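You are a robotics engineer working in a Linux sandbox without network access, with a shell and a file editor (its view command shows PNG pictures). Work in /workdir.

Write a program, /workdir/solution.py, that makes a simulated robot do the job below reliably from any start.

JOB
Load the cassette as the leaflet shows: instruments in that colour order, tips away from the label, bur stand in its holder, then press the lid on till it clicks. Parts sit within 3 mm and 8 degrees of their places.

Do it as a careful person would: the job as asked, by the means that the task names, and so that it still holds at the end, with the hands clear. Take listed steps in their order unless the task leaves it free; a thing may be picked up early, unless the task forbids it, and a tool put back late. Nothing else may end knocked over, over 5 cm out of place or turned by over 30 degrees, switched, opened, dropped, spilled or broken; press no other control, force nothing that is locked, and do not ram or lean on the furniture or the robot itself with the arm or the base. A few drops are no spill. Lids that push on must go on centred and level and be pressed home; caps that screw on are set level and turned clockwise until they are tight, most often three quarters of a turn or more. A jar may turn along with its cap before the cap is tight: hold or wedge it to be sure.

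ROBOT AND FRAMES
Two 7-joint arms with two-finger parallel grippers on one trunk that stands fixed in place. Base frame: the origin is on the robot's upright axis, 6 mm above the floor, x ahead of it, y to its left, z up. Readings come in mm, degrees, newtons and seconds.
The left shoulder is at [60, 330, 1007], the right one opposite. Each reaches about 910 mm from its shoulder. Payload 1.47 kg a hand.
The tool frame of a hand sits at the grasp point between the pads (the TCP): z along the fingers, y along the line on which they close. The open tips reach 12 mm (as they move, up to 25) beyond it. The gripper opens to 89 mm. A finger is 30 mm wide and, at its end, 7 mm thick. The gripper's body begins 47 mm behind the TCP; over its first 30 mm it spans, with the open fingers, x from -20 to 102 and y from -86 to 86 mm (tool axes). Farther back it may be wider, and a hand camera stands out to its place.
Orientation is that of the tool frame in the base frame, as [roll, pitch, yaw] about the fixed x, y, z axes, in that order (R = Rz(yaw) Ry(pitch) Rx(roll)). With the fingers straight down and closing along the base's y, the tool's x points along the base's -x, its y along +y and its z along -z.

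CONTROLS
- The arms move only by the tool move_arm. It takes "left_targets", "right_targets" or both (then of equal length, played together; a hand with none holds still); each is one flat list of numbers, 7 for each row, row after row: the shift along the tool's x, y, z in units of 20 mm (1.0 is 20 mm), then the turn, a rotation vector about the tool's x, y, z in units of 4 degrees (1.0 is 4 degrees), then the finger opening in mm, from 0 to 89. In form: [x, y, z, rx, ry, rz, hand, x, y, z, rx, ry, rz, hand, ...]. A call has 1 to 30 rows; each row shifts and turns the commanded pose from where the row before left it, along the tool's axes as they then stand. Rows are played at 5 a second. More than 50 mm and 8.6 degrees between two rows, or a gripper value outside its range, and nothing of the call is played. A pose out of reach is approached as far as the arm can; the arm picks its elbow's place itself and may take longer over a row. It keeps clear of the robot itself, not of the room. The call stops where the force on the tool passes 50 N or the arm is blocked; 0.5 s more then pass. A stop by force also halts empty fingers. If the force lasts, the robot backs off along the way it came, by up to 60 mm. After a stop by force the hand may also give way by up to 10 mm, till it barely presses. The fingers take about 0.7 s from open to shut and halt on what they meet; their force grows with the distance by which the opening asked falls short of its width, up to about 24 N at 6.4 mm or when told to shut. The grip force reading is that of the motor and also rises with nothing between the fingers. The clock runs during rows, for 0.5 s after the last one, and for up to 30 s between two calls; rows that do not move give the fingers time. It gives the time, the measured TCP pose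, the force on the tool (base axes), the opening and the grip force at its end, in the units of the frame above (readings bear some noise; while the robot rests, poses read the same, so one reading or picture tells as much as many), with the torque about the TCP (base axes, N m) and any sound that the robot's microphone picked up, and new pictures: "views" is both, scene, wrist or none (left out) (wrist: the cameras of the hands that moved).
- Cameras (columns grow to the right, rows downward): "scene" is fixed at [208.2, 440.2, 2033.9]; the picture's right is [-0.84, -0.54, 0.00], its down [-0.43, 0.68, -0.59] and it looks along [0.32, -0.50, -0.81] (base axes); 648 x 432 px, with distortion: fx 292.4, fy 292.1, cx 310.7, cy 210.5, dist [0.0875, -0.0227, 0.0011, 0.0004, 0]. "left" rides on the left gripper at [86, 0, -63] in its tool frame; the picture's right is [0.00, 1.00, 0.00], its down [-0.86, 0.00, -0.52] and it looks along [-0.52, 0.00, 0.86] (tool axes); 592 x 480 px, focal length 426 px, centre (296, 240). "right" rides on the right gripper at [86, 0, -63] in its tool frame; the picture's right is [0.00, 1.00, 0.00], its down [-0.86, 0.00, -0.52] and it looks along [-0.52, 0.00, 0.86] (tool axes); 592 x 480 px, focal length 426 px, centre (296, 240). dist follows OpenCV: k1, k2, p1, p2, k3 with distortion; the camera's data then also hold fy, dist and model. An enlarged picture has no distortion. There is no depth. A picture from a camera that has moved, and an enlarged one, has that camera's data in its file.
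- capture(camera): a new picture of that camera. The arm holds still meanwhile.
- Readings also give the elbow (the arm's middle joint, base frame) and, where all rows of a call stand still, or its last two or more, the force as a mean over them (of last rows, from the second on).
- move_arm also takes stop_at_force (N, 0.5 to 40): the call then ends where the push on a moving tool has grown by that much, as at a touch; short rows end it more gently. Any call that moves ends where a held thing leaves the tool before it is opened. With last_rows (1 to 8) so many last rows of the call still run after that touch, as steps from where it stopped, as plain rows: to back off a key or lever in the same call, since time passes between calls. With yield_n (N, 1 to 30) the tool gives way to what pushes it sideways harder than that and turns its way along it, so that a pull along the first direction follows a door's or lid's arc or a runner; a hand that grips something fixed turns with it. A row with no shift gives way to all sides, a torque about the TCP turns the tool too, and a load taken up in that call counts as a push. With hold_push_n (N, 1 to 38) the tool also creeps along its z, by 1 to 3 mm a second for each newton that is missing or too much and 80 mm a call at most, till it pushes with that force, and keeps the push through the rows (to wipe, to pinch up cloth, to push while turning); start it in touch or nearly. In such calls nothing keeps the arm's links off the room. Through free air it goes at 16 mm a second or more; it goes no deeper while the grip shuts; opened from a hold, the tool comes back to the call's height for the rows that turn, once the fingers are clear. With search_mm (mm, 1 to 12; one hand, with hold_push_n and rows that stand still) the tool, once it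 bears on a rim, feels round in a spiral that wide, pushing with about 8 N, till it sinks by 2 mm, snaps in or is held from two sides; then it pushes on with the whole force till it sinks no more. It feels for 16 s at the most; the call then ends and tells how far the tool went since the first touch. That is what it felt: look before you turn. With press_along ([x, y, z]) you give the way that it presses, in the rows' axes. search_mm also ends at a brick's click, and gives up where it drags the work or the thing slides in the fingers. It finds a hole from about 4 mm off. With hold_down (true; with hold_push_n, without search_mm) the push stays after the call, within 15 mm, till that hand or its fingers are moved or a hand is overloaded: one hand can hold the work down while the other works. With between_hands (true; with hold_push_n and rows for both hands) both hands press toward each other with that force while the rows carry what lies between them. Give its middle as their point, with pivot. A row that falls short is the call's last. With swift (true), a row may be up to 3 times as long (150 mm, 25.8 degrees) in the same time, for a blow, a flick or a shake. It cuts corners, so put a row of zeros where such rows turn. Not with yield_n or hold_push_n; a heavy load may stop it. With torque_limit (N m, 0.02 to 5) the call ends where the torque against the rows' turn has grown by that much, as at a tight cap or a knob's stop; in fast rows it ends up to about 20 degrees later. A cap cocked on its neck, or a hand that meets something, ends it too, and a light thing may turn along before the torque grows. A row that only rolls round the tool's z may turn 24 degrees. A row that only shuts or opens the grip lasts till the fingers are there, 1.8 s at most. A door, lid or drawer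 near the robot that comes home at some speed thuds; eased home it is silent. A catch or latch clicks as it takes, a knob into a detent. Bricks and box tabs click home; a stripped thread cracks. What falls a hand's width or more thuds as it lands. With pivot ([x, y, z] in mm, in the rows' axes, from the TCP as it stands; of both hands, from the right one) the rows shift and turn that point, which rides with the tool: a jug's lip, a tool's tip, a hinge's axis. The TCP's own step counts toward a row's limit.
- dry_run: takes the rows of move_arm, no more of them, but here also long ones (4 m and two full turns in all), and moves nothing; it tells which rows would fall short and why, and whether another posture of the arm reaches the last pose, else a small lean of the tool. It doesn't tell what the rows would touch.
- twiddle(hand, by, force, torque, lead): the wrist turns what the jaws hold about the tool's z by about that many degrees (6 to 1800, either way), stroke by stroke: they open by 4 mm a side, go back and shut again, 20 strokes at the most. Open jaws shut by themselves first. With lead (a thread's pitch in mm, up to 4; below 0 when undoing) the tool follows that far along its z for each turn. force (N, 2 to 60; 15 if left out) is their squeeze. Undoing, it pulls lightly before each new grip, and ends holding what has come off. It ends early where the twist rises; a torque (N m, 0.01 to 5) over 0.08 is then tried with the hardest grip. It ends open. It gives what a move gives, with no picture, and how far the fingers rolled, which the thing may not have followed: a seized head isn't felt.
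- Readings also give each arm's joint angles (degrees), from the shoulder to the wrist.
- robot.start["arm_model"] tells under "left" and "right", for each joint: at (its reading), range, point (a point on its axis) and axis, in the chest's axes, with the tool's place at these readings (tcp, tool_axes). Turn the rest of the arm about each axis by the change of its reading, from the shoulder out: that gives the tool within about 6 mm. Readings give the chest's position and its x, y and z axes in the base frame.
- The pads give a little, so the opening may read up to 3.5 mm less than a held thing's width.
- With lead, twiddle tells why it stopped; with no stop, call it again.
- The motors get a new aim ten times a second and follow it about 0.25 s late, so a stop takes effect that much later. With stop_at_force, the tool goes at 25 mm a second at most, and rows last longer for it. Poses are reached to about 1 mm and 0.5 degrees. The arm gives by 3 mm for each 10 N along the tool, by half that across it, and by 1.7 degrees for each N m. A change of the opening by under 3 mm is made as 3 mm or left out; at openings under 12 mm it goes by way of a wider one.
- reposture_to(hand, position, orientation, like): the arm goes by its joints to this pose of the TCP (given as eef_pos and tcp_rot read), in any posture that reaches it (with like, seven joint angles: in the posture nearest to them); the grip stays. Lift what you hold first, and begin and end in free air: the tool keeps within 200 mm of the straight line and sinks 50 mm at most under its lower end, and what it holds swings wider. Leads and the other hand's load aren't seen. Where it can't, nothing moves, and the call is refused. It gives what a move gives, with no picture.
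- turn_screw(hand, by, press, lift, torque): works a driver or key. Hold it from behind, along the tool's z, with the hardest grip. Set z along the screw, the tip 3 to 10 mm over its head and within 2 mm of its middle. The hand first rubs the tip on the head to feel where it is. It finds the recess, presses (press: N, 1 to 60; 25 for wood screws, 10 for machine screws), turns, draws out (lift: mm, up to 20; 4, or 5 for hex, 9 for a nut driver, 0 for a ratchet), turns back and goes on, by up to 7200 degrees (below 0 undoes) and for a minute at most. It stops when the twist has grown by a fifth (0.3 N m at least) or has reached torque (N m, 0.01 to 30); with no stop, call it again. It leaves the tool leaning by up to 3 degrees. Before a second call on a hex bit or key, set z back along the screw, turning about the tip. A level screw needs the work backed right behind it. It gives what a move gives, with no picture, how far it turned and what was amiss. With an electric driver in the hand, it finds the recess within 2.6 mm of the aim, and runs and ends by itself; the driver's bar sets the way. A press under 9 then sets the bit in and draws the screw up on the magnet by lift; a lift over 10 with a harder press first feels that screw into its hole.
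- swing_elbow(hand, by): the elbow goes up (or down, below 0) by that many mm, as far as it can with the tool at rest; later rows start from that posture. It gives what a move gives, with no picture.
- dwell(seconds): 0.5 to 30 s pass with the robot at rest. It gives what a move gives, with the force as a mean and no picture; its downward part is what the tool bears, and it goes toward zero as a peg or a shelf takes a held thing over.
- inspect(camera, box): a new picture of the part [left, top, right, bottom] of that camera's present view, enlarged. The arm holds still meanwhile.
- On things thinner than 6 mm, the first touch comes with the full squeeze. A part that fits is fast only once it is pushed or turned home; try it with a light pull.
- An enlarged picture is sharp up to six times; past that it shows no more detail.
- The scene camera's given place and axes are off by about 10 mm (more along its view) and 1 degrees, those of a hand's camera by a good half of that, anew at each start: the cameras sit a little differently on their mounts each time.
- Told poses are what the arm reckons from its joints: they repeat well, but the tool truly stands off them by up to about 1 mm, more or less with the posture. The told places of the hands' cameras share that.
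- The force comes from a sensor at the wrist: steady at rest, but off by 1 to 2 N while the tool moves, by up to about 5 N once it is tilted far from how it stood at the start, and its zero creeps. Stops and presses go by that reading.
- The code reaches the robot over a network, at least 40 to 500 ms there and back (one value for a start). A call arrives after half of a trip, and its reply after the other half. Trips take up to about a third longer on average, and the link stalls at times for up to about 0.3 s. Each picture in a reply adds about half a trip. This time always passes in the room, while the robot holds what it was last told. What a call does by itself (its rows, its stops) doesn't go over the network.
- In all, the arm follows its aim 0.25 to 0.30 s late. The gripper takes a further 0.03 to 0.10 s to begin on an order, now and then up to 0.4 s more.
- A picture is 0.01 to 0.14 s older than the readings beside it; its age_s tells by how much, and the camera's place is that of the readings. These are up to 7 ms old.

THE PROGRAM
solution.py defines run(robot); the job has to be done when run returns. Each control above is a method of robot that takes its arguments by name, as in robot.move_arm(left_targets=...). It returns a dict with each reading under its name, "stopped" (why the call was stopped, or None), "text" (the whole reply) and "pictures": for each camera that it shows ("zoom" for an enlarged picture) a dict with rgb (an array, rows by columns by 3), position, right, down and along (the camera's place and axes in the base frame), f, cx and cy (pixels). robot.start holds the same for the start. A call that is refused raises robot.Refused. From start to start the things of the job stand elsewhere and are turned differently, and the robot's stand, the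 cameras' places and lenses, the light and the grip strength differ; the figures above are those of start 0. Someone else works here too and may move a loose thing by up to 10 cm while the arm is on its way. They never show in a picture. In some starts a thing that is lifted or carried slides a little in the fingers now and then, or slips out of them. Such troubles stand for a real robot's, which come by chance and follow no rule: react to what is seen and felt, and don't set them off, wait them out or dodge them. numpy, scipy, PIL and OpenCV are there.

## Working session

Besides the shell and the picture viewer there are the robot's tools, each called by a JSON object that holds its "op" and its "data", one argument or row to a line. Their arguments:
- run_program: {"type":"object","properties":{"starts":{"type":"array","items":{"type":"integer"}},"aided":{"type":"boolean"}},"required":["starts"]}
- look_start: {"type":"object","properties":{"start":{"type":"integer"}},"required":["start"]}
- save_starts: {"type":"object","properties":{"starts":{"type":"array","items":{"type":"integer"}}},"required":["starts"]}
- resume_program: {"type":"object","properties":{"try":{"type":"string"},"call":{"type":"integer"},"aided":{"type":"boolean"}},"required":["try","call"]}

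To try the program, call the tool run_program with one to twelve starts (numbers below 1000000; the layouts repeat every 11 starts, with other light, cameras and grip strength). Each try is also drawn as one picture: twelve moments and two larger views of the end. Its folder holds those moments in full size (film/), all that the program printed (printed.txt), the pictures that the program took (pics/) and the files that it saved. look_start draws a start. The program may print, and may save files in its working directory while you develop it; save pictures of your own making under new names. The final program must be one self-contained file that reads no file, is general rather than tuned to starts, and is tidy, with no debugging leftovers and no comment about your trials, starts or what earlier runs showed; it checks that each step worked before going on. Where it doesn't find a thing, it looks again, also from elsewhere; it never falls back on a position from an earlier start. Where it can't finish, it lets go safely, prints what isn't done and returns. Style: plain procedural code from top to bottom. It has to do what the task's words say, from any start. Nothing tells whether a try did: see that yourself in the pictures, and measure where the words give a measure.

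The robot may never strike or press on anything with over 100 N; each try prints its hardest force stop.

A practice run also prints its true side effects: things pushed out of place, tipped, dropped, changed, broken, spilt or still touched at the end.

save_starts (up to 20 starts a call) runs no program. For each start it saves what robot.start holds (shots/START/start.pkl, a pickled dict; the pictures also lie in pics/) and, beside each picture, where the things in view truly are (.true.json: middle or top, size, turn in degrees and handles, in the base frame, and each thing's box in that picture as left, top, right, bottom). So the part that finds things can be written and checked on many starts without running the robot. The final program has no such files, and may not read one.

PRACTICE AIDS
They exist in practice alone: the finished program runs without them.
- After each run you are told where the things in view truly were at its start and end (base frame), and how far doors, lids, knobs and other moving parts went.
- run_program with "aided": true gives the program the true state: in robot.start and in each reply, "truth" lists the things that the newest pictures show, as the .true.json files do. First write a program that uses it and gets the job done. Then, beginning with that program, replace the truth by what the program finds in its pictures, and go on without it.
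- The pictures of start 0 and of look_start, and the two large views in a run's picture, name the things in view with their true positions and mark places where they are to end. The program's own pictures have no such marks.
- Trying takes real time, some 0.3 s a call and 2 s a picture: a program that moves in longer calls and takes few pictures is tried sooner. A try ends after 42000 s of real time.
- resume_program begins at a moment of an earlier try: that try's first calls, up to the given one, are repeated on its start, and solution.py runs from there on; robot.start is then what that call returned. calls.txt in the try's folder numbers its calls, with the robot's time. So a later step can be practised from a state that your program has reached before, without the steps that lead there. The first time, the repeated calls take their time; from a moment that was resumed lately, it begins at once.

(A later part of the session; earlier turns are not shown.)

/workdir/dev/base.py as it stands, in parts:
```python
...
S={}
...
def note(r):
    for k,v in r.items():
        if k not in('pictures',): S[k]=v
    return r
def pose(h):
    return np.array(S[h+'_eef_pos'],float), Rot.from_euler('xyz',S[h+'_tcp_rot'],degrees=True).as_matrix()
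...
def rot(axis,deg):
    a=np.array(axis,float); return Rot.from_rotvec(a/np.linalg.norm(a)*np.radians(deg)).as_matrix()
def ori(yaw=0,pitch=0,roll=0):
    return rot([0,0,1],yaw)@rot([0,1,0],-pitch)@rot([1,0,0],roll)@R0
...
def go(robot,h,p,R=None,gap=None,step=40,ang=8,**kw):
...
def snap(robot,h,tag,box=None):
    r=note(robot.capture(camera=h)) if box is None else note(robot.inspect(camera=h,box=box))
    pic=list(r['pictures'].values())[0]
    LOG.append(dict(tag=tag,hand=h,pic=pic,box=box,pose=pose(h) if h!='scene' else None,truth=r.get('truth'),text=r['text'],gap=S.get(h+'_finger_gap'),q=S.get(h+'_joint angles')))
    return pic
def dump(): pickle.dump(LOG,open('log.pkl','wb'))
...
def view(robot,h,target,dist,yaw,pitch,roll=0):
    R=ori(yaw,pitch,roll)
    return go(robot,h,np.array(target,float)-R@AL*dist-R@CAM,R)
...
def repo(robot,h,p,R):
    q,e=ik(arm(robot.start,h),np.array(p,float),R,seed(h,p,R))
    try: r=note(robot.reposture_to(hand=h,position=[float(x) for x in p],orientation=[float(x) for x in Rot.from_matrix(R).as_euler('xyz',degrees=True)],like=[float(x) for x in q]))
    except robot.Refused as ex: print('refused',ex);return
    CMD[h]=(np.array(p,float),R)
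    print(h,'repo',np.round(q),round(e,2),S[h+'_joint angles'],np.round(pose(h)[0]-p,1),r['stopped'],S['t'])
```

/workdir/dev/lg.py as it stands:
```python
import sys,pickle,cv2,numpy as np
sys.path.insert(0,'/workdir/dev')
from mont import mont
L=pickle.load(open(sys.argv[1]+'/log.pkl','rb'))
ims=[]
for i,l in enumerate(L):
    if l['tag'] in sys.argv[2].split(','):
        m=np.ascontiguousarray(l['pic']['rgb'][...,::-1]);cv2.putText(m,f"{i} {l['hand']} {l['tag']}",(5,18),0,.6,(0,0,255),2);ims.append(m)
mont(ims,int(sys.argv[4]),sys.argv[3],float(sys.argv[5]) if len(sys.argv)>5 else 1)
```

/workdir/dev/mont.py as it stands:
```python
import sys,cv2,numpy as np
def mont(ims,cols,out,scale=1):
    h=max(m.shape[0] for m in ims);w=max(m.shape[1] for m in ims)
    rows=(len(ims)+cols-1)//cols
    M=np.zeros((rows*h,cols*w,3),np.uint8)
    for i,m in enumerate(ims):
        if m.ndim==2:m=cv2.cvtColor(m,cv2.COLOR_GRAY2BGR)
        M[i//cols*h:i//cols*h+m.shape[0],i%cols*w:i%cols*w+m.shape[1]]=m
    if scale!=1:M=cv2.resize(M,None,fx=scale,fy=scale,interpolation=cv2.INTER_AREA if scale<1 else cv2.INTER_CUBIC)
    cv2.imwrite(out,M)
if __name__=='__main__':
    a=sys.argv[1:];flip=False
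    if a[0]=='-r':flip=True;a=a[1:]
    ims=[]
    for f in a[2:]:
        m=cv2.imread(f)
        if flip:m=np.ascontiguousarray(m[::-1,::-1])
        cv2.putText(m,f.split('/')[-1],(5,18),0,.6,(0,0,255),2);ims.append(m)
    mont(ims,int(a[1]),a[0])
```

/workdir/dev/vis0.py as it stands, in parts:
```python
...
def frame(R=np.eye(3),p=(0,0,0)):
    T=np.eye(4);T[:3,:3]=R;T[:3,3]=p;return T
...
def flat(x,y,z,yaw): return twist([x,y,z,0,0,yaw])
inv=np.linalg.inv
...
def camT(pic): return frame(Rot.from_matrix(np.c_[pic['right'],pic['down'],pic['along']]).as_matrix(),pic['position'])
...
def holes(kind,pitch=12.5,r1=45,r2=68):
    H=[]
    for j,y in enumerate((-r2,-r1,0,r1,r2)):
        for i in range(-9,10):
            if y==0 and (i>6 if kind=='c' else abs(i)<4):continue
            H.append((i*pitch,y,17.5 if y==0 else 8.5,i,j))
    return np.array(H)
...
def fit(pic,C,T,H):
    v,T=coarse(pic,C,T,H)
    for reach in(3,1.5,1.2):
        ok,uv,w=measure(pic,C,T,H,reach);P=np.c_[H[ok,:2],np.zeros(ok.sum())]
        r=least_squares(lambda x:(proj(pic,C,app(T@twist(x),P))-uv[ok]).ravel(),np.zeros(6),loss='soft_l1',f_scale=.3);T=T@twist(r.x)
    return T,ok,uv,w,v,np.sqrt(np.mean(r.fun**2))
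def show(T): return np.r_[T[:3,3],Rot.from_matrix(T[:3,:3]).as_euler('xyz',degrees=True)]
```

```bash
cd /workdir/runs/006_start2; grep PROF printed.txt; sed 's/ {} \[[^]]*\]//' printed.txt | grep -v '^right\|PROF\|^chest\|elbow\|joint\|gripper_force\|finger_gap' | cut -c1-220 ;  python3 /workdir/dev/lg.py . lid /tmp/a.png 4 .75; cd /workdir/dev; python3 -W ignore -c "
from vis0 import *
L=pickle.load(open('../runs/006_start2/log.pkl','rb'));H=holes('l')
for l in L[:5]:
    C=camT(l['pic']);tool=frame(l['pose'][1],l['pose'][0]);T,ok,uv,w,v,rms=fit(l['pic'],C,flat(691,328,762,16),H);print(show(T),ok.sum(),rms,show(inv(tool)@C),show(tool))
"
```

```text
PROF 180 10 [487.4, -450.1, 759.8] [180.0, 0.3, 0.1] [-0.6, 0.0, 0.2]
PROF 180 1.5 [487.1, -450.5, 768.7] [179.9, -0.4, 0.1] [0.0, 0.1, 0.1]
PROF 180 3 [487.2, -449.7, 767.5] [-179.7, -0.1, -0.4] [-0.4, 0.0, 0.0]
PROF 180 5 [487.4, -449.9, 765.3] [-180.0, 0.3, 0.1] [-0.2, -0.2, 0.0]
PROF 180 8 [487.3, -449.8, 761.9] [179.6, 0.0, 0.1] [-0.4, 0.2, -0.1]
PROF 180 14 [487.2, -450.2, 756.2] [-179.7, -0.1, 0.1] [-0.4, -0.1, -0.2]
PROF 180 22 [487.3, -450.1, 748.4] [179.9, -0.2, 0.1] [-0.3, 0.3, -0.3]
PROF 180 35 [487.3, -449.7, 734.8] [-180.0, 0.1, -0.1] [0.1, 0.2, 0.0]
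PROF 180 50 [487.4, -450.6, 720.8] [-180.0, 0.1, -0.1] [-0.3, 0.1, -0.1]
PROF 90 1.5 [490.7, -449.5, 768.4] [180.0, 0.0, -89.9] [0.4, 0.1, 0.1]
PROF 90 3 [495.4, -449.8, 766.8] [180.0, 0.0, -90.0] [0.2, 0.3, 0.1]
PROF 90 5 [495.6, -449.9, 764.4] [179.9, 0.0, -89.9] [-0.2, 0.2, 0.1]
PROF 90 7 [495.5, -449.9, 763.5] [180.0, 0.0, -89.9] [0.0, 0.3, 0.2]
PROF 90 9 [489.3, -449.8, 761.6] [180.0, 0.0, -89.9] [0.2, 0.0, 0.2]
PROF 90 12 [489.0, -450.2, 757.9] [-180.0, 0.0, -90.4] [0.1, 0.3, 0.0]
PROF 90 15 [489.1, -449.5, 755.3] [-180.0, 0.0, -89.9] [-0.3, 0.4, -0.1]
PROF 90 18 [489.2, -450.6, 752.0] [-180.0, 0.0, -89.9] [-0.4, 0.0, 0.0]
PROF 90 22 [489.2, -449.5, 748.3] [-180.0, 0.0, -89.9] [-0.4, 0.5, 0.0]
PROF 90 26 [489.3, -450.1, 743.8] [-180.0, 0.0, -89.9] [-0.1, 0.2, 0.0]
PROF 90 30 [489.0, -450.5, 740.7] [-180.0, 0.0, -90.4] [-0.2, 0.5, 0.1]
PROF 90 36 [489.2, -450.0, 733.8] [180.0, 0.0, -89.9] [-0.2, 0.0, 0.1]
PROF 90 42 [488.1, -449.7, 728.7] [180.0, 0.0, -89.9] [0.3, 0.3, 0.2]
PROF 90 50 [479.9, -450.1, 720.3] [180.0, 0.0, -89.9] [0.2, 0.2, 0.0]
PROF 90 60 [470.1, -450.1, 713.0] [-179.2, 0.0, -89.9] [-0.1, 0.9, 0.1]
left repo [-11.  -1.   0. 113.   0.  68. -11.] 0.0 [3.1, -1.4, -14.0, 112.9, -0.4, 68.4, -10.8] [0.2 0.  0.3] None 3.5
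left go [691. 328. 862.] err [ 0.2 -0.5 -0.5] 0.33  F [-0.3, 0.2, -0.7] gap 40.0 0.0 t 180.9
left go [690.8 328.5 862.5] err [ 0.  -0.2  0.7] 0.32  F [-0.1, 0.0, -0.3] gap 40.0 0.0 t 181.8
SETTLE [-0.2  0.3  1.2] [ 0.27 -0.23  0.  ]
left go [691.  328.2 861.3] err [-0.3  0.4  0.5] 0.22  F [-0.2, 0.1, -0.3] gap 40.0 0.0 t 182.7
SETTLE [-0.3  0.6 -0.2] [-0.48 -0.14  0.  ]
left go [691.3 327.6 861.5] err [ 0.8 -0.1  0.1] 0.3  F [-0.1, 0.0, -0.1] gap 40.0 0.1 t 183.6
SETTLE [ 1.1 -0.5 -0.4] [-0.06  0.19  0.  ]
left go [690.2 328.1 861.9] err [-0.4 -0.1  1. ] 0.14  F [-0.1, 0.0, -0.1] gap 40.0 0.1 t 184.4
SETTLE [-1.2  0.   0.9] [ 0.27 -0.23  0.  ]
left go [691. 328. 792.] err [ 0.4 -0.2 -0.3] 0.36  F [0.0, 0.1, -0.3] gap 40.0 0.0 t 186.5
left go [691. 328. 792.] err [ 0.2  0.  -0.5] 0.22  F [-0.4, 0.1, -0.2] gap 14.0 28.0 t 187.7
[([691.0, 328.0, 765.0], 16.0, 0, [750.0, 780.0]), ([691.0, 328.0, 751.0], -74.0, 0, [746.0, 756.0])]
left go [691. 328. 862.] err [-0.2 -0.2 -0.5] 0.2  F [-0.2, 0.0, -3.7] gap 14.0 28.3 t 189.8
[([689.0, 23.0, 763.0], -95.0, 0, [746.0, 780.0]), ([691.0, 328.0, 835.0], 16.0, 0, [820.0, 850.0])]
t: 191.4
left_eef_pos: [690.8, 327.9, 861.5]
left_tcp_rot: [-180.0, 0.2, 16.0]
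left_ft_force: [-0.1, 0.1, -3.8]
left_mean force: [-0.14, 0.11, -3.76]
left_moment: [0.0, -0.02, 0.0]
left go [689.   22.7 859. ] err [ 0.4 -0.4 -0.1] 0.45  F [-0.2, 0.3, -3.4] gap 14.0 28.2 t 195.8
[([689.0, 23.0, 763.0], -95.0, 0, [746.0, 780.0]), ([689.0, 22.0, 832.0], -95.0, 0, [816.0, 848.0])]
left go [689.   22.7 831. ] err [ 0.7 -0.3 -0.4] 0.5  F [-0.1, -0.2, -3.5] gap 14.0 27.9 t 197.0
left go [688.3  23.  831.4] err [ 0.5 -0.1 -1.3] 0.1  F [-0.1, 0.2, -3.9] gap 14.0 27.7 t 197.8
SETTLE [-0.2  0.2 -0.9]
[([689.0, 23.0, 763.0], -95.0, 0, [746.0, 780.0]), ([688.0, 23.0, 804.0], -95.0, 1, [787.0, 820.0])]
left go [688.3  23.  802.4] err [ 1.2 -0.1 10.3] 0.33 stopped in row 21 (left hand): the force on the tool changed by as muc F [0.5, 1.3, -2.1] gap 14.0 27.6 t 202.7
[([689.0, 23.0, 763.0], -95.0, 0, [746.0, 780.0]), ([689.0, 23.0, 786.0], -95.0, 0, [771.0, 801.0])]
8 t: 205.0
left_eef_pos: [689.7, 22.8, 812.5]
left_tcp_rot: [180.0, 0.1, -95.2]
left_ft_force: [-0.5, 3.0, 5.0]
left_mean force: [-0.24, 2.2, 3.65]
left_moment: [0.13, 0.04, -0.04]
[([689.0, 23.0, 763.0], -95.0, 0, [746.0, 780.0]), ([689.0, 23.0, 786.0], -95.0, 0, [771.0, 801.0])]
16 t: 207.2
left_eef_pos: [690.0, 23.0, 812.5]
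left_tcp_rot: [-179.9, 0.1, -95.3]
left_ft_force: [-5.4, 4.4, 13.9]
left_mean force: [-3.96, 3.9, 11.51]
left_moment: [0.24, 0.13, -0.05]
[([689.0, 23.0, 763.0], -95.0, 0, [746.0, 780.0]), ([690.0, 23.0, 786.0], -95.0, 0, [771.0, 801.0])]
25 t: 209.4
left_eef_pos: [690.1, 22.9, 812.4]
left_tcp_rot: [-179.8, 0.0, -95.3]
left_ft_force: [-9.3, 7.6, 21.8]
left_mean force: [-8.6, 7.16, 20.45]
left_moment: [0.27, 0.24, -0.1]
[([689.0, 23.0, 763.0], -95.0, 0, [746.0, 780.0]), ([690.0, 23.0, 786.0], -95.0, 0, [771.0, 801.0])]
35 t: 211.6
left_eef_pos: [689.8, 22.2, 807.8]
left_tcp_rot: [-179.9, -0.1, -95.3]
left_ft_force: [-16.9, 10.7, 31.6]
left_mean force: [-14.87, 9.77, 28.66]
left_moment: [0.29, 0.44, -0.11]
[([689.0, 23.0, 763.0], -95.0, 0, [746.0, 780.0]), ([689.0, 23.0, 785.0], -95.0, 0, [770.0, 800.0])]
left go [689.8  22.2 807.8] err [0. 0. 0.] 0.0  F [-0.3, 0.0, -0.2] gap 39.6 0.0 t 213.5
left go [689.   22.7 869. ] err [ -0.8   0.5 -26. ] 0.47  F [-0.1, 0.1, 0.4] gap 39.6 0.1 t 214.6
[([689.0, 23.0, 763.0], -95.0, 0, [746.0, 780.0]), ([689.0, 23.0, 785.0], -95.0, 0, [770.0, 800.0])]
[689.51 328.56 761.84  -0.89  -0.55  15.04] 57 0.10468480141756133 [ 87.17  -0.66 -62.86 -31.14   0.04  90.03] [ 691.2  327.5  861.5 -179.9    0.3   15.9]
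[689.43 328.14 762.02  -0.87  -0.53  15.03] 56 0.10842015544759602 [ 86.84  -0.07 -63.05 -31.13   0.02  90.06] [ 690.8  328.3  863.2 -179.8   -0.3   16. ]
[689.61 328.24 761.98  -0.88  -0.54  15.04] 54 0.07559768182977546 [ 87.18   0.17 -63.1  -31.11  -0.03  90.08] [690.7 328.6 861.8 179.5   0.   16. ]
[689.36 328.39 761.71  -0.88  -0.51  15.03] 55 0.09789041671935281 [ 86.91  -0.19 -62.7  -31.11  -0.02  90.09] [692.1 327.5 861.6 180.    0.2  16. ]
[689.27 328.23 761.89  -0.85  -0.49  15.04] 60 0.16643074198032698 [ 86.84  -0.07 -62.75 -31.14  -0.02  90.06] [ 689.8  328.   862.9 -179.8   -0.3   16. ]
```

View /tmp/a.png

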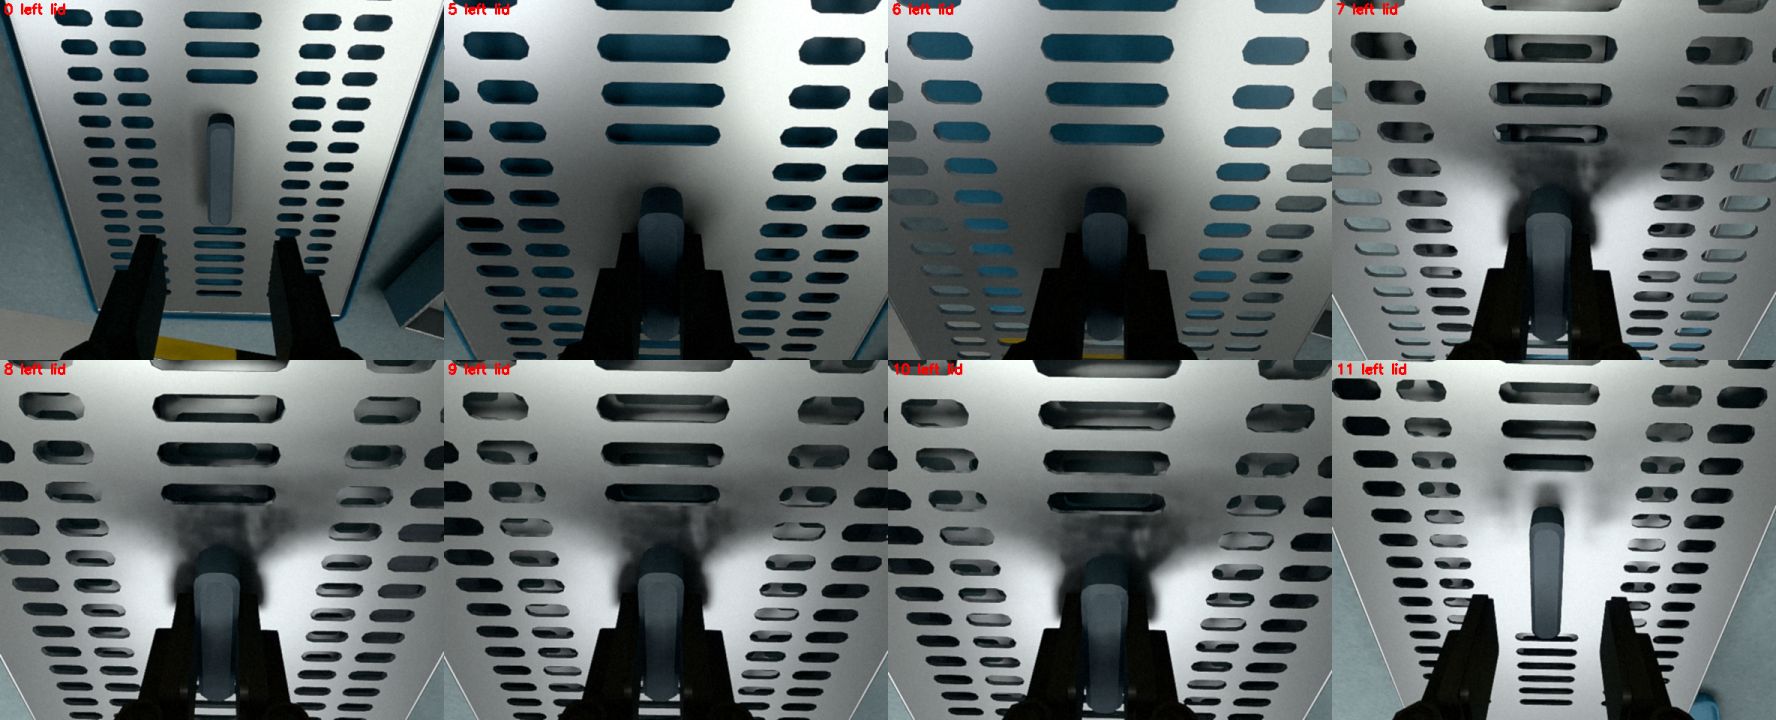

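```bash
cd /workdir; python3 -c "
import pickle
L=pickle.load(open('runs/006_start2/log.pkl','rb'));print(L[-1]['pose'][0],L[-1]['pic']['position'],L[-1]['text'][:300])"
cat dev/kin.py dev/base.py > solution.py; cat >> solution.py <<'EOF'
def tr(name):
    return [ (t['centre'],t['yaw'],t['tilt'],t['foot_top_z']) for t in S['truth'] if name in t['name']]
def run(robot):
    note(robot.start)
    repo(robot,'left',[540,600,1000],ori(210));repo(robot,'right',[540,-600,1000],ori(150))
    h='right';Rc=rot([0,0,1],-95);c=np.array([689,22.7,746.])
    rng=np.random.default_rng(0)
    for k in range(8):
        t=np.array([600+rng.uniform(0,100),-250+rng.uniform(0,220),830]);R=ori(180+rng.uniform(-70,70),rng.uniform(0,15),rng.uniform(-8,8));o=[];off=np.zeros(3)
        go(robot,h,t+[0,0,70],R)
        for dz in(20,20,12,7,4,2,0):
            if len(o)==1: note(robot.dwell(seconds=1.5))
            else: go(robot,h,t+[0,0,dz]+off,R,step=12 if dz==20 else 2)
            e=pose(h)[0]-t-[0,0,dz];o.append(np.round(e,1).tolist())
            if k%2 and len(o)>1: off-=.7*e
        print('TRACK',k%2,*o)
    go(robot,h,c+[0,0,90],ori(180-5,0),gap=14);go(robot,h,c+[0,-50,90],ori(180-5,0),gap=14)
    go(robot,h,c+Rc@[60,0,40]);go(robot,h,c+Rc@[60,0,22],step=.7,stop_at_force=3);print('FLOOR',pose(h)[0],S['right_ft_force'])
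    go(robot,h,c+Rc@[60,0,36]);go(robot,h,c+Rc@[60,-25,36],step=1,stop_at_force=15);print('PUSH',pose(h)[0],S['right_ft_force']);go(robot,h,c+Rc@[60,-15,100]);snap(robot,h,'x');print('PUSH',tr('open'))
    go(robot,h,[700,-255,880],ori(90,0),gap=89)
    for tg,d,yaw,pit,roll in[([620,-255,766],170,180,31,0),([745,-255,766],170,180,31,0),([835,-255,762],150,180,31,0),([835,-255,762],170,100,40,0),([745,-255,766],170,30,10,0)]:
        view(robot,h,tg,d,yaw,pit,roll);snap(robot,h,'geo');snap(robot,h,'geoz',[198,160,394,320]);snap(robot,h,'geoz',[50,160,246,320]);snap(robot,h,'geoz',[346,160,542,320])
    go(robot,h,[600,-400,950],ori(100));go(robot,h,[540,-600,1000],ori(150))
    h='left'
    view(robot,h,[985,-75,810],330,169,75);snap(robot,h,'leaf');snap(robot,h,'leaf',[198,160,394,320])
    for b in[[208,165,306,245],[290,165,388,245],[208,235,306,315],[290,235,388,315]]:snap(robot,h,'leaf',b)
    dump()
EOF
```

```text
[688.2  23.2 843. ] [681.2 -64.  905.9] taken
```

{"op": "run_program", "data": {
  "starts": [2],
  "aided": true
}}

```text
start 2: the program ran to its end; ended at 138 s after 109 calls; force stops 0; side effects: none; picture: runs/007_start2/film.png
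truly, at the start (base frame, mm): open instrument cassette middle [689.0, 23.0, 763.0], turned -95.0 degrees; blue mouth mirror middle [729.0, -255.0, 765.0], turned -180.0 degrees; yellow dental probe middle [636.0, -255.0, 765.0], turned 0.0 degrees; green gum probe middle [791.0, -255.0, 765.0], turned -180.0 degrees; orange spoon excavator middle [574.0, -254.0, 766.0], turned -180.0 degrees; red filling plugger middle [667.0, -257.0, 766.0], turned 0.0 degrees; purple ball burnisher middle [760.0, -257.0, 766.0], turned 0.0 degrees; pink hand scaler middle [605.0, -255.0, 766.0], turned -180.0 degrees; black cement spatula middle [698.0, -255.0, 766.0], turned -180.0 degrees; gold bur stand middle [835.0, -255.0, 762.0], turned 0.0 degrees; cassette lid middle [691.0, 328.0, 765.0], turned 16.0 degrees; blue lid board middle [691.0, 328.0, 751.0], turned -74.0 degrees; white instrument board middle [707.0, -255.0, 756.0], turned -90.0 degrees
truly, at the end (base frame, mm): open instrument cassette middle [677.0, 23.0, 763.0], turned -98.0 degrees; blue mouth mirror middle [729.0, -255.0, 765.0], turned -180.0 degrees; yellow dental probe middle [636.0, -255.0, 765.0], turned 0.0 degrees; green gum probe middle [791.0, -255.0, 765.0], turned -180.0 degrees; orange spoon excavator middle [574.0, -254.0, 766.0], turned -180.0 degrees; red filling plugger middle [667.0, -257.0, 766.0], turned 0.0 degrees; purple ball burnisher middle [760.0, -257.0, 766.0], turned 0.0 degrees; pink hand scaler middle [605.0, -255.0, 766.0], turned -180.0 degrees; black cement spatula middle [698.0, -255.0, 766.0], turned -180.0 degrees; gold bur stand middle [835.0, -255.0, 762.0], turned 0.0 degrees; cassette lid middle [691.0, 328.0, 765.0], turned 16.0 degrees; blue lid board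 middle [691.0, 328.0, 751.0], turned -74.0 degrees; teal t-shirt middle [785.0, 742.0, 748.0], its own corners (two of the hem, then the upper outer ends) [[543.0, 536.0, 748.0], [509.0, 900.0, 749.0], [886.0, 1027.0, 749.0], [937.0, 481.0, 749.0]], the middle of its top edge [1008.0, 763.0, 748.0], 100% lying open
.3 -0.7 -1.2] 0.1  {} [26.1, 74.7, 17.4, 21.0, -16.8, 85.2, 37.4] F [0.9, 0.2, 0.1] gap 13.6 0.0 t 103.7
right go [689.  -27.3 836. ] err [-0.4 -1.3 -1.3] 0.0  {} [16.4, 57.7, 18.9, 53.3, -16.8, 71.2, 37.3] F [0.4, 0.4, 0.5] gap 13.6 0.0 t 104.9
right go [683.8 -37.1 786. ] err [ 0.  -0.8 -0.9] 0.0  {} [15.0, 58.2, 18.1, 60.7, -17.2, 63.4, 37.7] F [0.5, 0.4, 0.2] gap 13.6 0.1 t 105.9
right go [683.8 -37.1 768. ] err [ 0.1 -1.1  7.9] 0.0 stopped in row 17 (right hand): the force on the tool changed by as mu {} [15.1, 59.0, 17.9, 60.8, -17.3, 62.5, 37.7] F [0.4, 0.2, 0.7] gap 13.6 0.0 t 109.8
FLOOR [683.9 -38.2 775.9] [0.4, 0.2, 0.7]
right go [683.8 -37.1 782. ] err [-0.4  0.4 -0.2] 0.0  {} [15.2, 58.6, 18.0, 60.6, -17.1, 63.2, 37.7] F [0.2, 0.4, 0.4] gap 13.6 0.0 t 110.6
right go [658.9 -34.9 782. ] err [ 3.2 -1.6  2.6] 0.51  {} [14.3, 52.8, 18.2, 70.8, -17.1, 58.5, 39.9] F [5.1, 0.3, 1.4] gap 14.0 0.2 t 116.2
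PUSH [662.1 -36.5 784.6] [5.1, 0.3, 1.4]
right go [668.8 -35.8 846. ] err [-0.5 -0.1  0.3] 0.1  {} [14.7, 50.2, 18.8, 64.8, -15.5, 67.3, 38.1] F [0.2, 0.2, 0.2] gap 13.6 0.1 t 117.2
PUSH [([677.0, 23.0, 763.0], -98.0, 0, [746.0, 780.0])]
right go [ 700 -255  880] err [-0.8  0.1  1.1] 0.41  {} [6.3, 38.7, 0.7, 76.5, -0.7, 64.7, 97.4] F [0.4, 0.2, 0.4] gap 88.3 0.0 t 120.0
right go [ 664.1 -255.   835.8] err [ 5.5  0.5 10.4] 23.62  {} [2.3, 74.2, 12.1, 18.2, -4.0, 111.1, 30.7] F [0.3, 0.4, -0.2] gap 88.3 0.1 t 122.6
right go [ 789.1 -255.   835.8] err [-118.3   -0.7   10.8] 23.72  {} [1.7, 71.7, 12.1, 22.9, -3.8, 108.8, 30.8] F [0.1, -0.2, 0.2] gap 88.3 0.0 t 123.7
right go [ 861.4 -255.   822.5] err [-190.3   -0.7   24.3] 23.75  {} [1.7, 71.7, 12.1, 22.8, -3.8, 108.8, 30.8] F [0.3, 0.1, 0.2] gap 88.3 0.1 t 124.8
right go [ 844.5 -308.6  824.1] err [-209.5    9.2   26.6] 23.9  {} [-15.0, 24.5, 9.5, 110.4, 43.7, 44.8, 61.6] F [0.4, 0.2, -0.1] gap 88.3 0.0 t 128.0
right go [ 731.  -263.1  847. ] err [-185.    51.2    8.2] 23.7  {} [84.6, 21.5, -68.2, 131.6, 19.5, 28.8, 175.0] F [0.2, 0.4, 0.0] gap 88.3 0.1 t 131.2
right go [ 600 -400  950] err [-236.1  123.3    1.2] 23.73  {} [153.0, 43.8, -142.6, 150.9, 19.9, 62.6, 96.5] F [0.2, 0.5, 0.4] gap 88.3 0.0 t 133.9
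right go [ 540 -600 1000] err [-311.7  166.9    8.7] 23.72  {} [131.2, 71.3, -167.4, 158.2, 10.6, 83.7, 7.8] F [0.4, 0.7, 0.4] gap 88.3 0.1 t 135.9
left go [1214.7 -119.6  785.2] err [-544.   578.3  172.1] 67.47  {} [-11.6, 62.5, 1.4, 20.4, -2.5, 112.1, 11.6] F [0.2, 0.2, -0.5] gap 88.8 0.0 t 137.9
```

```bash
cd /workdir; grep TRACK runs/007_start2/printed.txt
```

```text
TRACK 0 [-0.4, 0.1, -0.3] [-0.3, 0.2, -0.3] [-0.1, 0.1, -0.5] [0.0, 0.0, -1.1] [0.2, 0.0, -0.3] [0.1, 0.0, -0.6] [0.1, 0.1, -0.4]
TRACK 1 [-0.6, -0.1, -1.0] [-0.6, 0.0, -0.9] [-0.8, 0.5, 0.1] [0.4, -0.7, -0.3] [-0.5, 0.4, 0.8] [0.4, -0.9, -0.2] [-0.2, 0.4, 0.2]
TRACK 0 [-0.9, -0.0, -0.8] [-0.9, -0.0, -0.7] [-0.2, -0.4, -0.5] [-0.4, -0.6, -0.5] [-0.4, -0.4, -0.5] [-0.2, -0.3, -0.6] [-0.2, -0.3, -0.5]
TRACK 1 [0.1, -0.4, -0.9] [0.2, -0.4, -0.8] [-0.7, -0.1, -0.4] [0.1, 0.0, 0.1] [0.3, 0.2, 0.2] [-0.6, -0.6, -0.5] [0.6, 0.1, 0.0]
TRACK 0 [0.3, -0.2, -1.3] [0.1, -0.2, -1.1] [-0.3, -0.7, -1.0] [-0.1, -0.4, -0.8] [0.3, -0.3, -0.7] [0.1, -0.2, -1.0] [-0.2, -0.3, -1.3]
TRACK 1 [0.0, -0.8, -1.2] [-0.3, -0.5, -0.8] [-0.1, -0.7, -0.7] [0.0, 1.0, 0.1] [-0.2, -0.5, -0.3] [-0.5, -0.4, -0.4] [0.6, 0.2, 0.6]
TRACK 0 [-0.0, -0.7, -0.3] [-0.0, -0.7, -0.3] [-0.0, -0.7, -0.4] [-0.0, -0.6, -1.3] [0.2, -0.4, -0.4] [-0.0, -0.5, -0.9] [-0.1, -0.3, -1.0]
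TRACK 1 [-0.2, -1.5, -1.2] [-0.2, -1.3, -0.7] [0.3, -0.5, -0.8] [-0.3, 0.8, 0.0] [0.6, -0.2, 0.5] [-0.1, -0.7, -0.5] [-1.0, 0.1, 0.5]
```

```bash
cd /workdir; ls; ls dev runs; cat dev/base.py; cat dev/vis0.py
```

```text
dev
pics
runs
shots
solution.py
start0
dev:
base.py
cal0.py
geo0.py
kin.py
lg.py
mont.py
reach.py
vis0.py

runs:
002_start2
003_start2
004_start2
005_start2
006_start2
007_start2
import numpy as np, pickle, os
from scipy.spatial.transform import Rotation as Rot
S={}
LOG=[]
def note(r):
    for k,v in r.items():
        if k not in('pictures',): S[k]=v
    return r
def pose(h):
    return np.array(S[h+'_eef_pos'],float), Rot.from_euler('xyz',S[h+'_tcp_rot'],degrees=True).as_matrix()
R0=np.diag([-1.,1,-1])
def rot(axis,deg):
    a=np.array(axis,float); return Rot.from_rotvec(a/np.linalg.norm(a)*np.radians(deg)).as_matrix()
def ori(yaw=0,pitch=0,roll=0):
    return rot([0,0,1],yaw)@rot([0,1,0],-pitch)@rot([1,0,0],roll)@R0
CMD={}
GAP={'left':89,'right':89}
def rows_to(p0,Ra,p1,Rb,gap,step=40,ang=8):
    w=Rot.from_matrix(Ra.T@Rb).as_rotvec()
    n=int(max(1,np.ceil(np.linalg.norm(p1-p0)/step),np.ceil(np.degrees(np.linalg.norm(w))/ang)))
    out=[];R=Ra
    for i in range(n):
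        out.append(list(R.T@(p1-p0)/n/20)+list(np.degrees(w)/n/4)+[gap]); R=R@Rot.from_rotvec(w/n).as_matrix()
    return out
def go(robot,h,p,R=None,gap=None,step=40,ang=8,**kw):
    p0,Ra=CMD.get(h) or pose(h)
    if R is None:R=Ra
    if gap is not None: GAP[h]=gap
    rows=rows_to(p0,Ra,np.array(p,float),R,GAP[h],step,ang)
    for i in range(0,len(rows),30):
        r=note(robot.move_arm(**{h+'_targets':[float(x) for q in rows[i:i+30] for x in q]},**kw))
        if r['stopped']: break
    p1,R1=pose(h)
    CMD[h]=None if r['stopped'] else (np.array(p,float),R)
    print(h,'go',np.round(p,1),'err',np.round(p1-p,1),round(np.degrees(Rot.from_matrix(R1.T@R).magnitude()),2),(r['stopped'] or '')[:70],{k:v for k,v in r.items() if 'sound' in k or 'heard' in k},S[h+'_joint angles'],'F',S[h+'_ft_force'],'gap',S[h+'_finger_gap'],S[h+'_gripper_force'],'t',S['t'])
    return r
def snap(robot,h,tag,box=None):
    r=note(robot.capture(camera=h)) if box is None else note(robot.inspect(camera=h,box=box))
    pic=list(r['pictures'].values())[0]
    LOG.append(dict(tag=tag,hand=h,pic=pic,box=box,pose=pose(h) if h!='scene' else None,truth=r.get('truth'),text=r['text'],gap=S.get(h+'_finger_gap'),q=S.get(h+'_joint angles')))
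    return pic
def dump(): pickle.dump(LOG,open('log.pkl','wb'))
CAM=np.array([86,0,-63.]); AL=np.array([-0.5166,0,0.8563])
def view(robot,h,target,dist,yaw,pitch,roll=0):
    R=ori(yaw,pitch,roll)
    return go(robot,h,np.array(target,float)-R@AL*dist-R@CAM,R)
def seed(h,p,R):
    s=np.array([60,330 if h=='left' else -330,1007.]);az=np.degrees(np.arctan2(p[1]-s[1],p[0]-s[0]))
    yaw=np.degrees(np.arctan2(R[1,0],R[0,0]));j7=(az-yaw+180)%360-180;k=-1 if h=='left' else 1
    return [k*az,30,0,80,0,70,k*j7]
def repo(robot,h,p,R):
    q,e=ik(arm(robot.start,h),np.array(p,float),R,seed(h,p,R))
    try: r=note(robot.reposture_to(hand=h,position=[float(x) for x in p],orientation=[float(x) for x in Rot.from_matrix(R).as_euler('xyz',degrees=True)],like=[float(x) for x in q]))
    except robot.Refused as ex: print('refused',ex);return
    CMD[h]=(np.array(p,float),R)
    print(h,'repo',np.round(q),round(e,2),S[h+'_joint angles'],np.round(pose(h)[0]-p,1),r['stopped'],S['t'])
import numpy as np,cv2,pickle
from scipy.spatial.transform import Rotation as Rot
from scipy.optimize import least_squares
from scipy import ndimage as ndi
np.set_printoptions(precision=2,suppress=True,linewidth=160)
def frame(R=np.eye(3),p=(0,0,0)):
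    T=np.eye(4);T[:3,:3]=R;T[:3,3]=p;return T
def twist(v): return frame(Rot.from_rotvec(v[3:6],degrees=True).as_matrix(),v[:3])
def flat(x,y,z,yaw): return twist([x,y,z,0,0,yaw])
inv=np.linalg.inv
def app(T,P): return np.asarray(P,float)@T[:3,:3].T+T[:3,3]
def camT(pic): return frame(Rot.from_matrix(np.c_[pic['right'],pic['down'],pic['along']]).as_matrix(),pic['position'])
def proj(pic,C,P):
    Q=app(inv(C),P);return Q[...,:2]/Q[...,2:]*pic['f']+[pic['cx']-.5,pic['cy']-.5]
def sample(im,uv): return ndi.map_coordinates(im,[uv[...,1],uv[...,0]],order=1,cval=np.nan)
def rect(pic,C,T,w,h,s,z=0):
    u,v=np.meshgrid(np.arange(-w,w,1/s),np.arange(h,-h,-1/s))
    uv=proj(pic,C,app(T,np.stack([u,v,u*0+z],-1))).astype('f4')
    return cv2.remap(pic['rgb'],uv[...,0],uv[...,1],cv2.INTER_CUBIC)
def holes(kind,pitch=12.5,r1=45,r2=68):
    H=[]
    for j,y in enumerate((-r2,-r1,0,r1,r2)):
        for i in range(-9,10):
            if y==0 and (i>6 if kind=='c' else abs(i)<4):continue
            H.append((i*pitch,y,17.5 if y==0 else 8.5,i,j))
    return np.array(H)
def edge(prof,t,at,sign,reach):
    g=sign*np.gradient(prof,axis=1);g=np.where(np.abs(t-at)<=reach,np.nan_to_num(g,nan=-1),-1)
    k=np.clip(g.argmax(1),1,g.shape[1]-2);r=np.arange(len(g));top=g[r,k]
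    w=np.clip(g-.6*top[:,None],0,None)*(np.abs(t-t[r,k][:,None])<1)+1e-12
    return (w*t).sum(1)/w.sum(1),top
def measure(pic,C,T,H,reach=2.5):
    im=np.sqrt(cv2.GaussianBlur(pic['rgb'].astype('f4')@np.float32([.6,.4,0]),(0,0),.6)+5)
    s=np.linspace(-1,1,121)
    tx=np.tile(s*7,(len(H),1));o=np.linspace(-4,4,9)
    P=np.zeros((len(H),121,9,3));P[...,0]=(H[:,0,None]+tx)[...,None];P[...,1]=H[:,1,None,None]+o
    px=sample(im,proj(pic,C,app(T,P))).mean(2)
    a,ga=edge(px,tx,-3.3,-1,reach);b,gb=edge(px,tx,3.3,1,reach);cx=H[:,0]+(a+b)/2
    E=[]
    for sg in(-1,1):
        ty=sg*H[:,2,None]+s*5
        P[...,0]=cx[:,None,None]+o/5;P[...,1]=(H[:,1,None]+ty)[...,None]
        py=sample(im,proj(pic,C,app(T,P))).mean(2);E.append(edge(py,ty,sg*H[:,2,None],sg,reach))
    (c,gc),(d,gd)=E
    ok=(np.abs(b-a-6.6)<1)&(np.abs(d-c-2*H[:,2])<1.3)&(np.min([ga,gb,gc,gd],0)>.02)
    M=np.c_[cx,H[:,1]+(c+d)/2,0*cx]
    return ok,proj(pic,C,app(T,M)),np.c_[b-a,d-c]
def coarse(pic,C,T,H):
    tpl=np.zeros((170,260),'f4')
    for x,y,l,_,_ in H: cv2.line(tpl,(int((130+x)*16),int((85-y-l+3)*16)),(int((130+x)*16),int((85-y+l-3)*16)),-1,6,8,4)
    tpl=cv2.GaussianBlur(tpl,(0,0),1);tpl-=cv2.GaussianBlur(tpl,(0,0),6);best=(-1,)
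    for dz in(-8,-4,0,4,8):
      for dy in(-2,-1,0,1,2):
        U=T@flat(0,0,dz,dy);g=np.log(rect(pic,C,U,145,100,1)[...,0].astype('f4')+20);g-=cv2.GaussianBlur(g,(0,0),6);g/=np.sqrt(cv2.GaussianBlur(g*g,(0,0),8))+.03
        _,v,_,l=cv2.minMaxLoc(cv2.matchTemplate(g,tpl,cv2.TM_CCOEFF_NORMED))
        if v>best[0]:best=(v,U@flat(l[0]-15,15-l[1],0,0))
    return best
def fit(pic,C,T,H):
    v,T=coarse(pic,C,T,H)
    for reach in(3,1.5,1.2):
        ok,uv,w=measure(pic,C,T,H,reach);P=np.c_[H[ok,:2],np.zeros(ok.sum())]
        r=least_squares(lambda x:(proj(pic,C,app(T@twist(x),P))-uv[ok]).ravel(),np.zeros(6),loss='soft_l1',f_scale=.3);T=T@twist(r.x)
    return T,ok,uv,w,v,np.sqrt(np.mean(r.fun**2))
def show(T): return np.r_[T[:3,3],Rot.from_matrix(T[:3,:3]).as_euler('xyz',degrees=True)]
```

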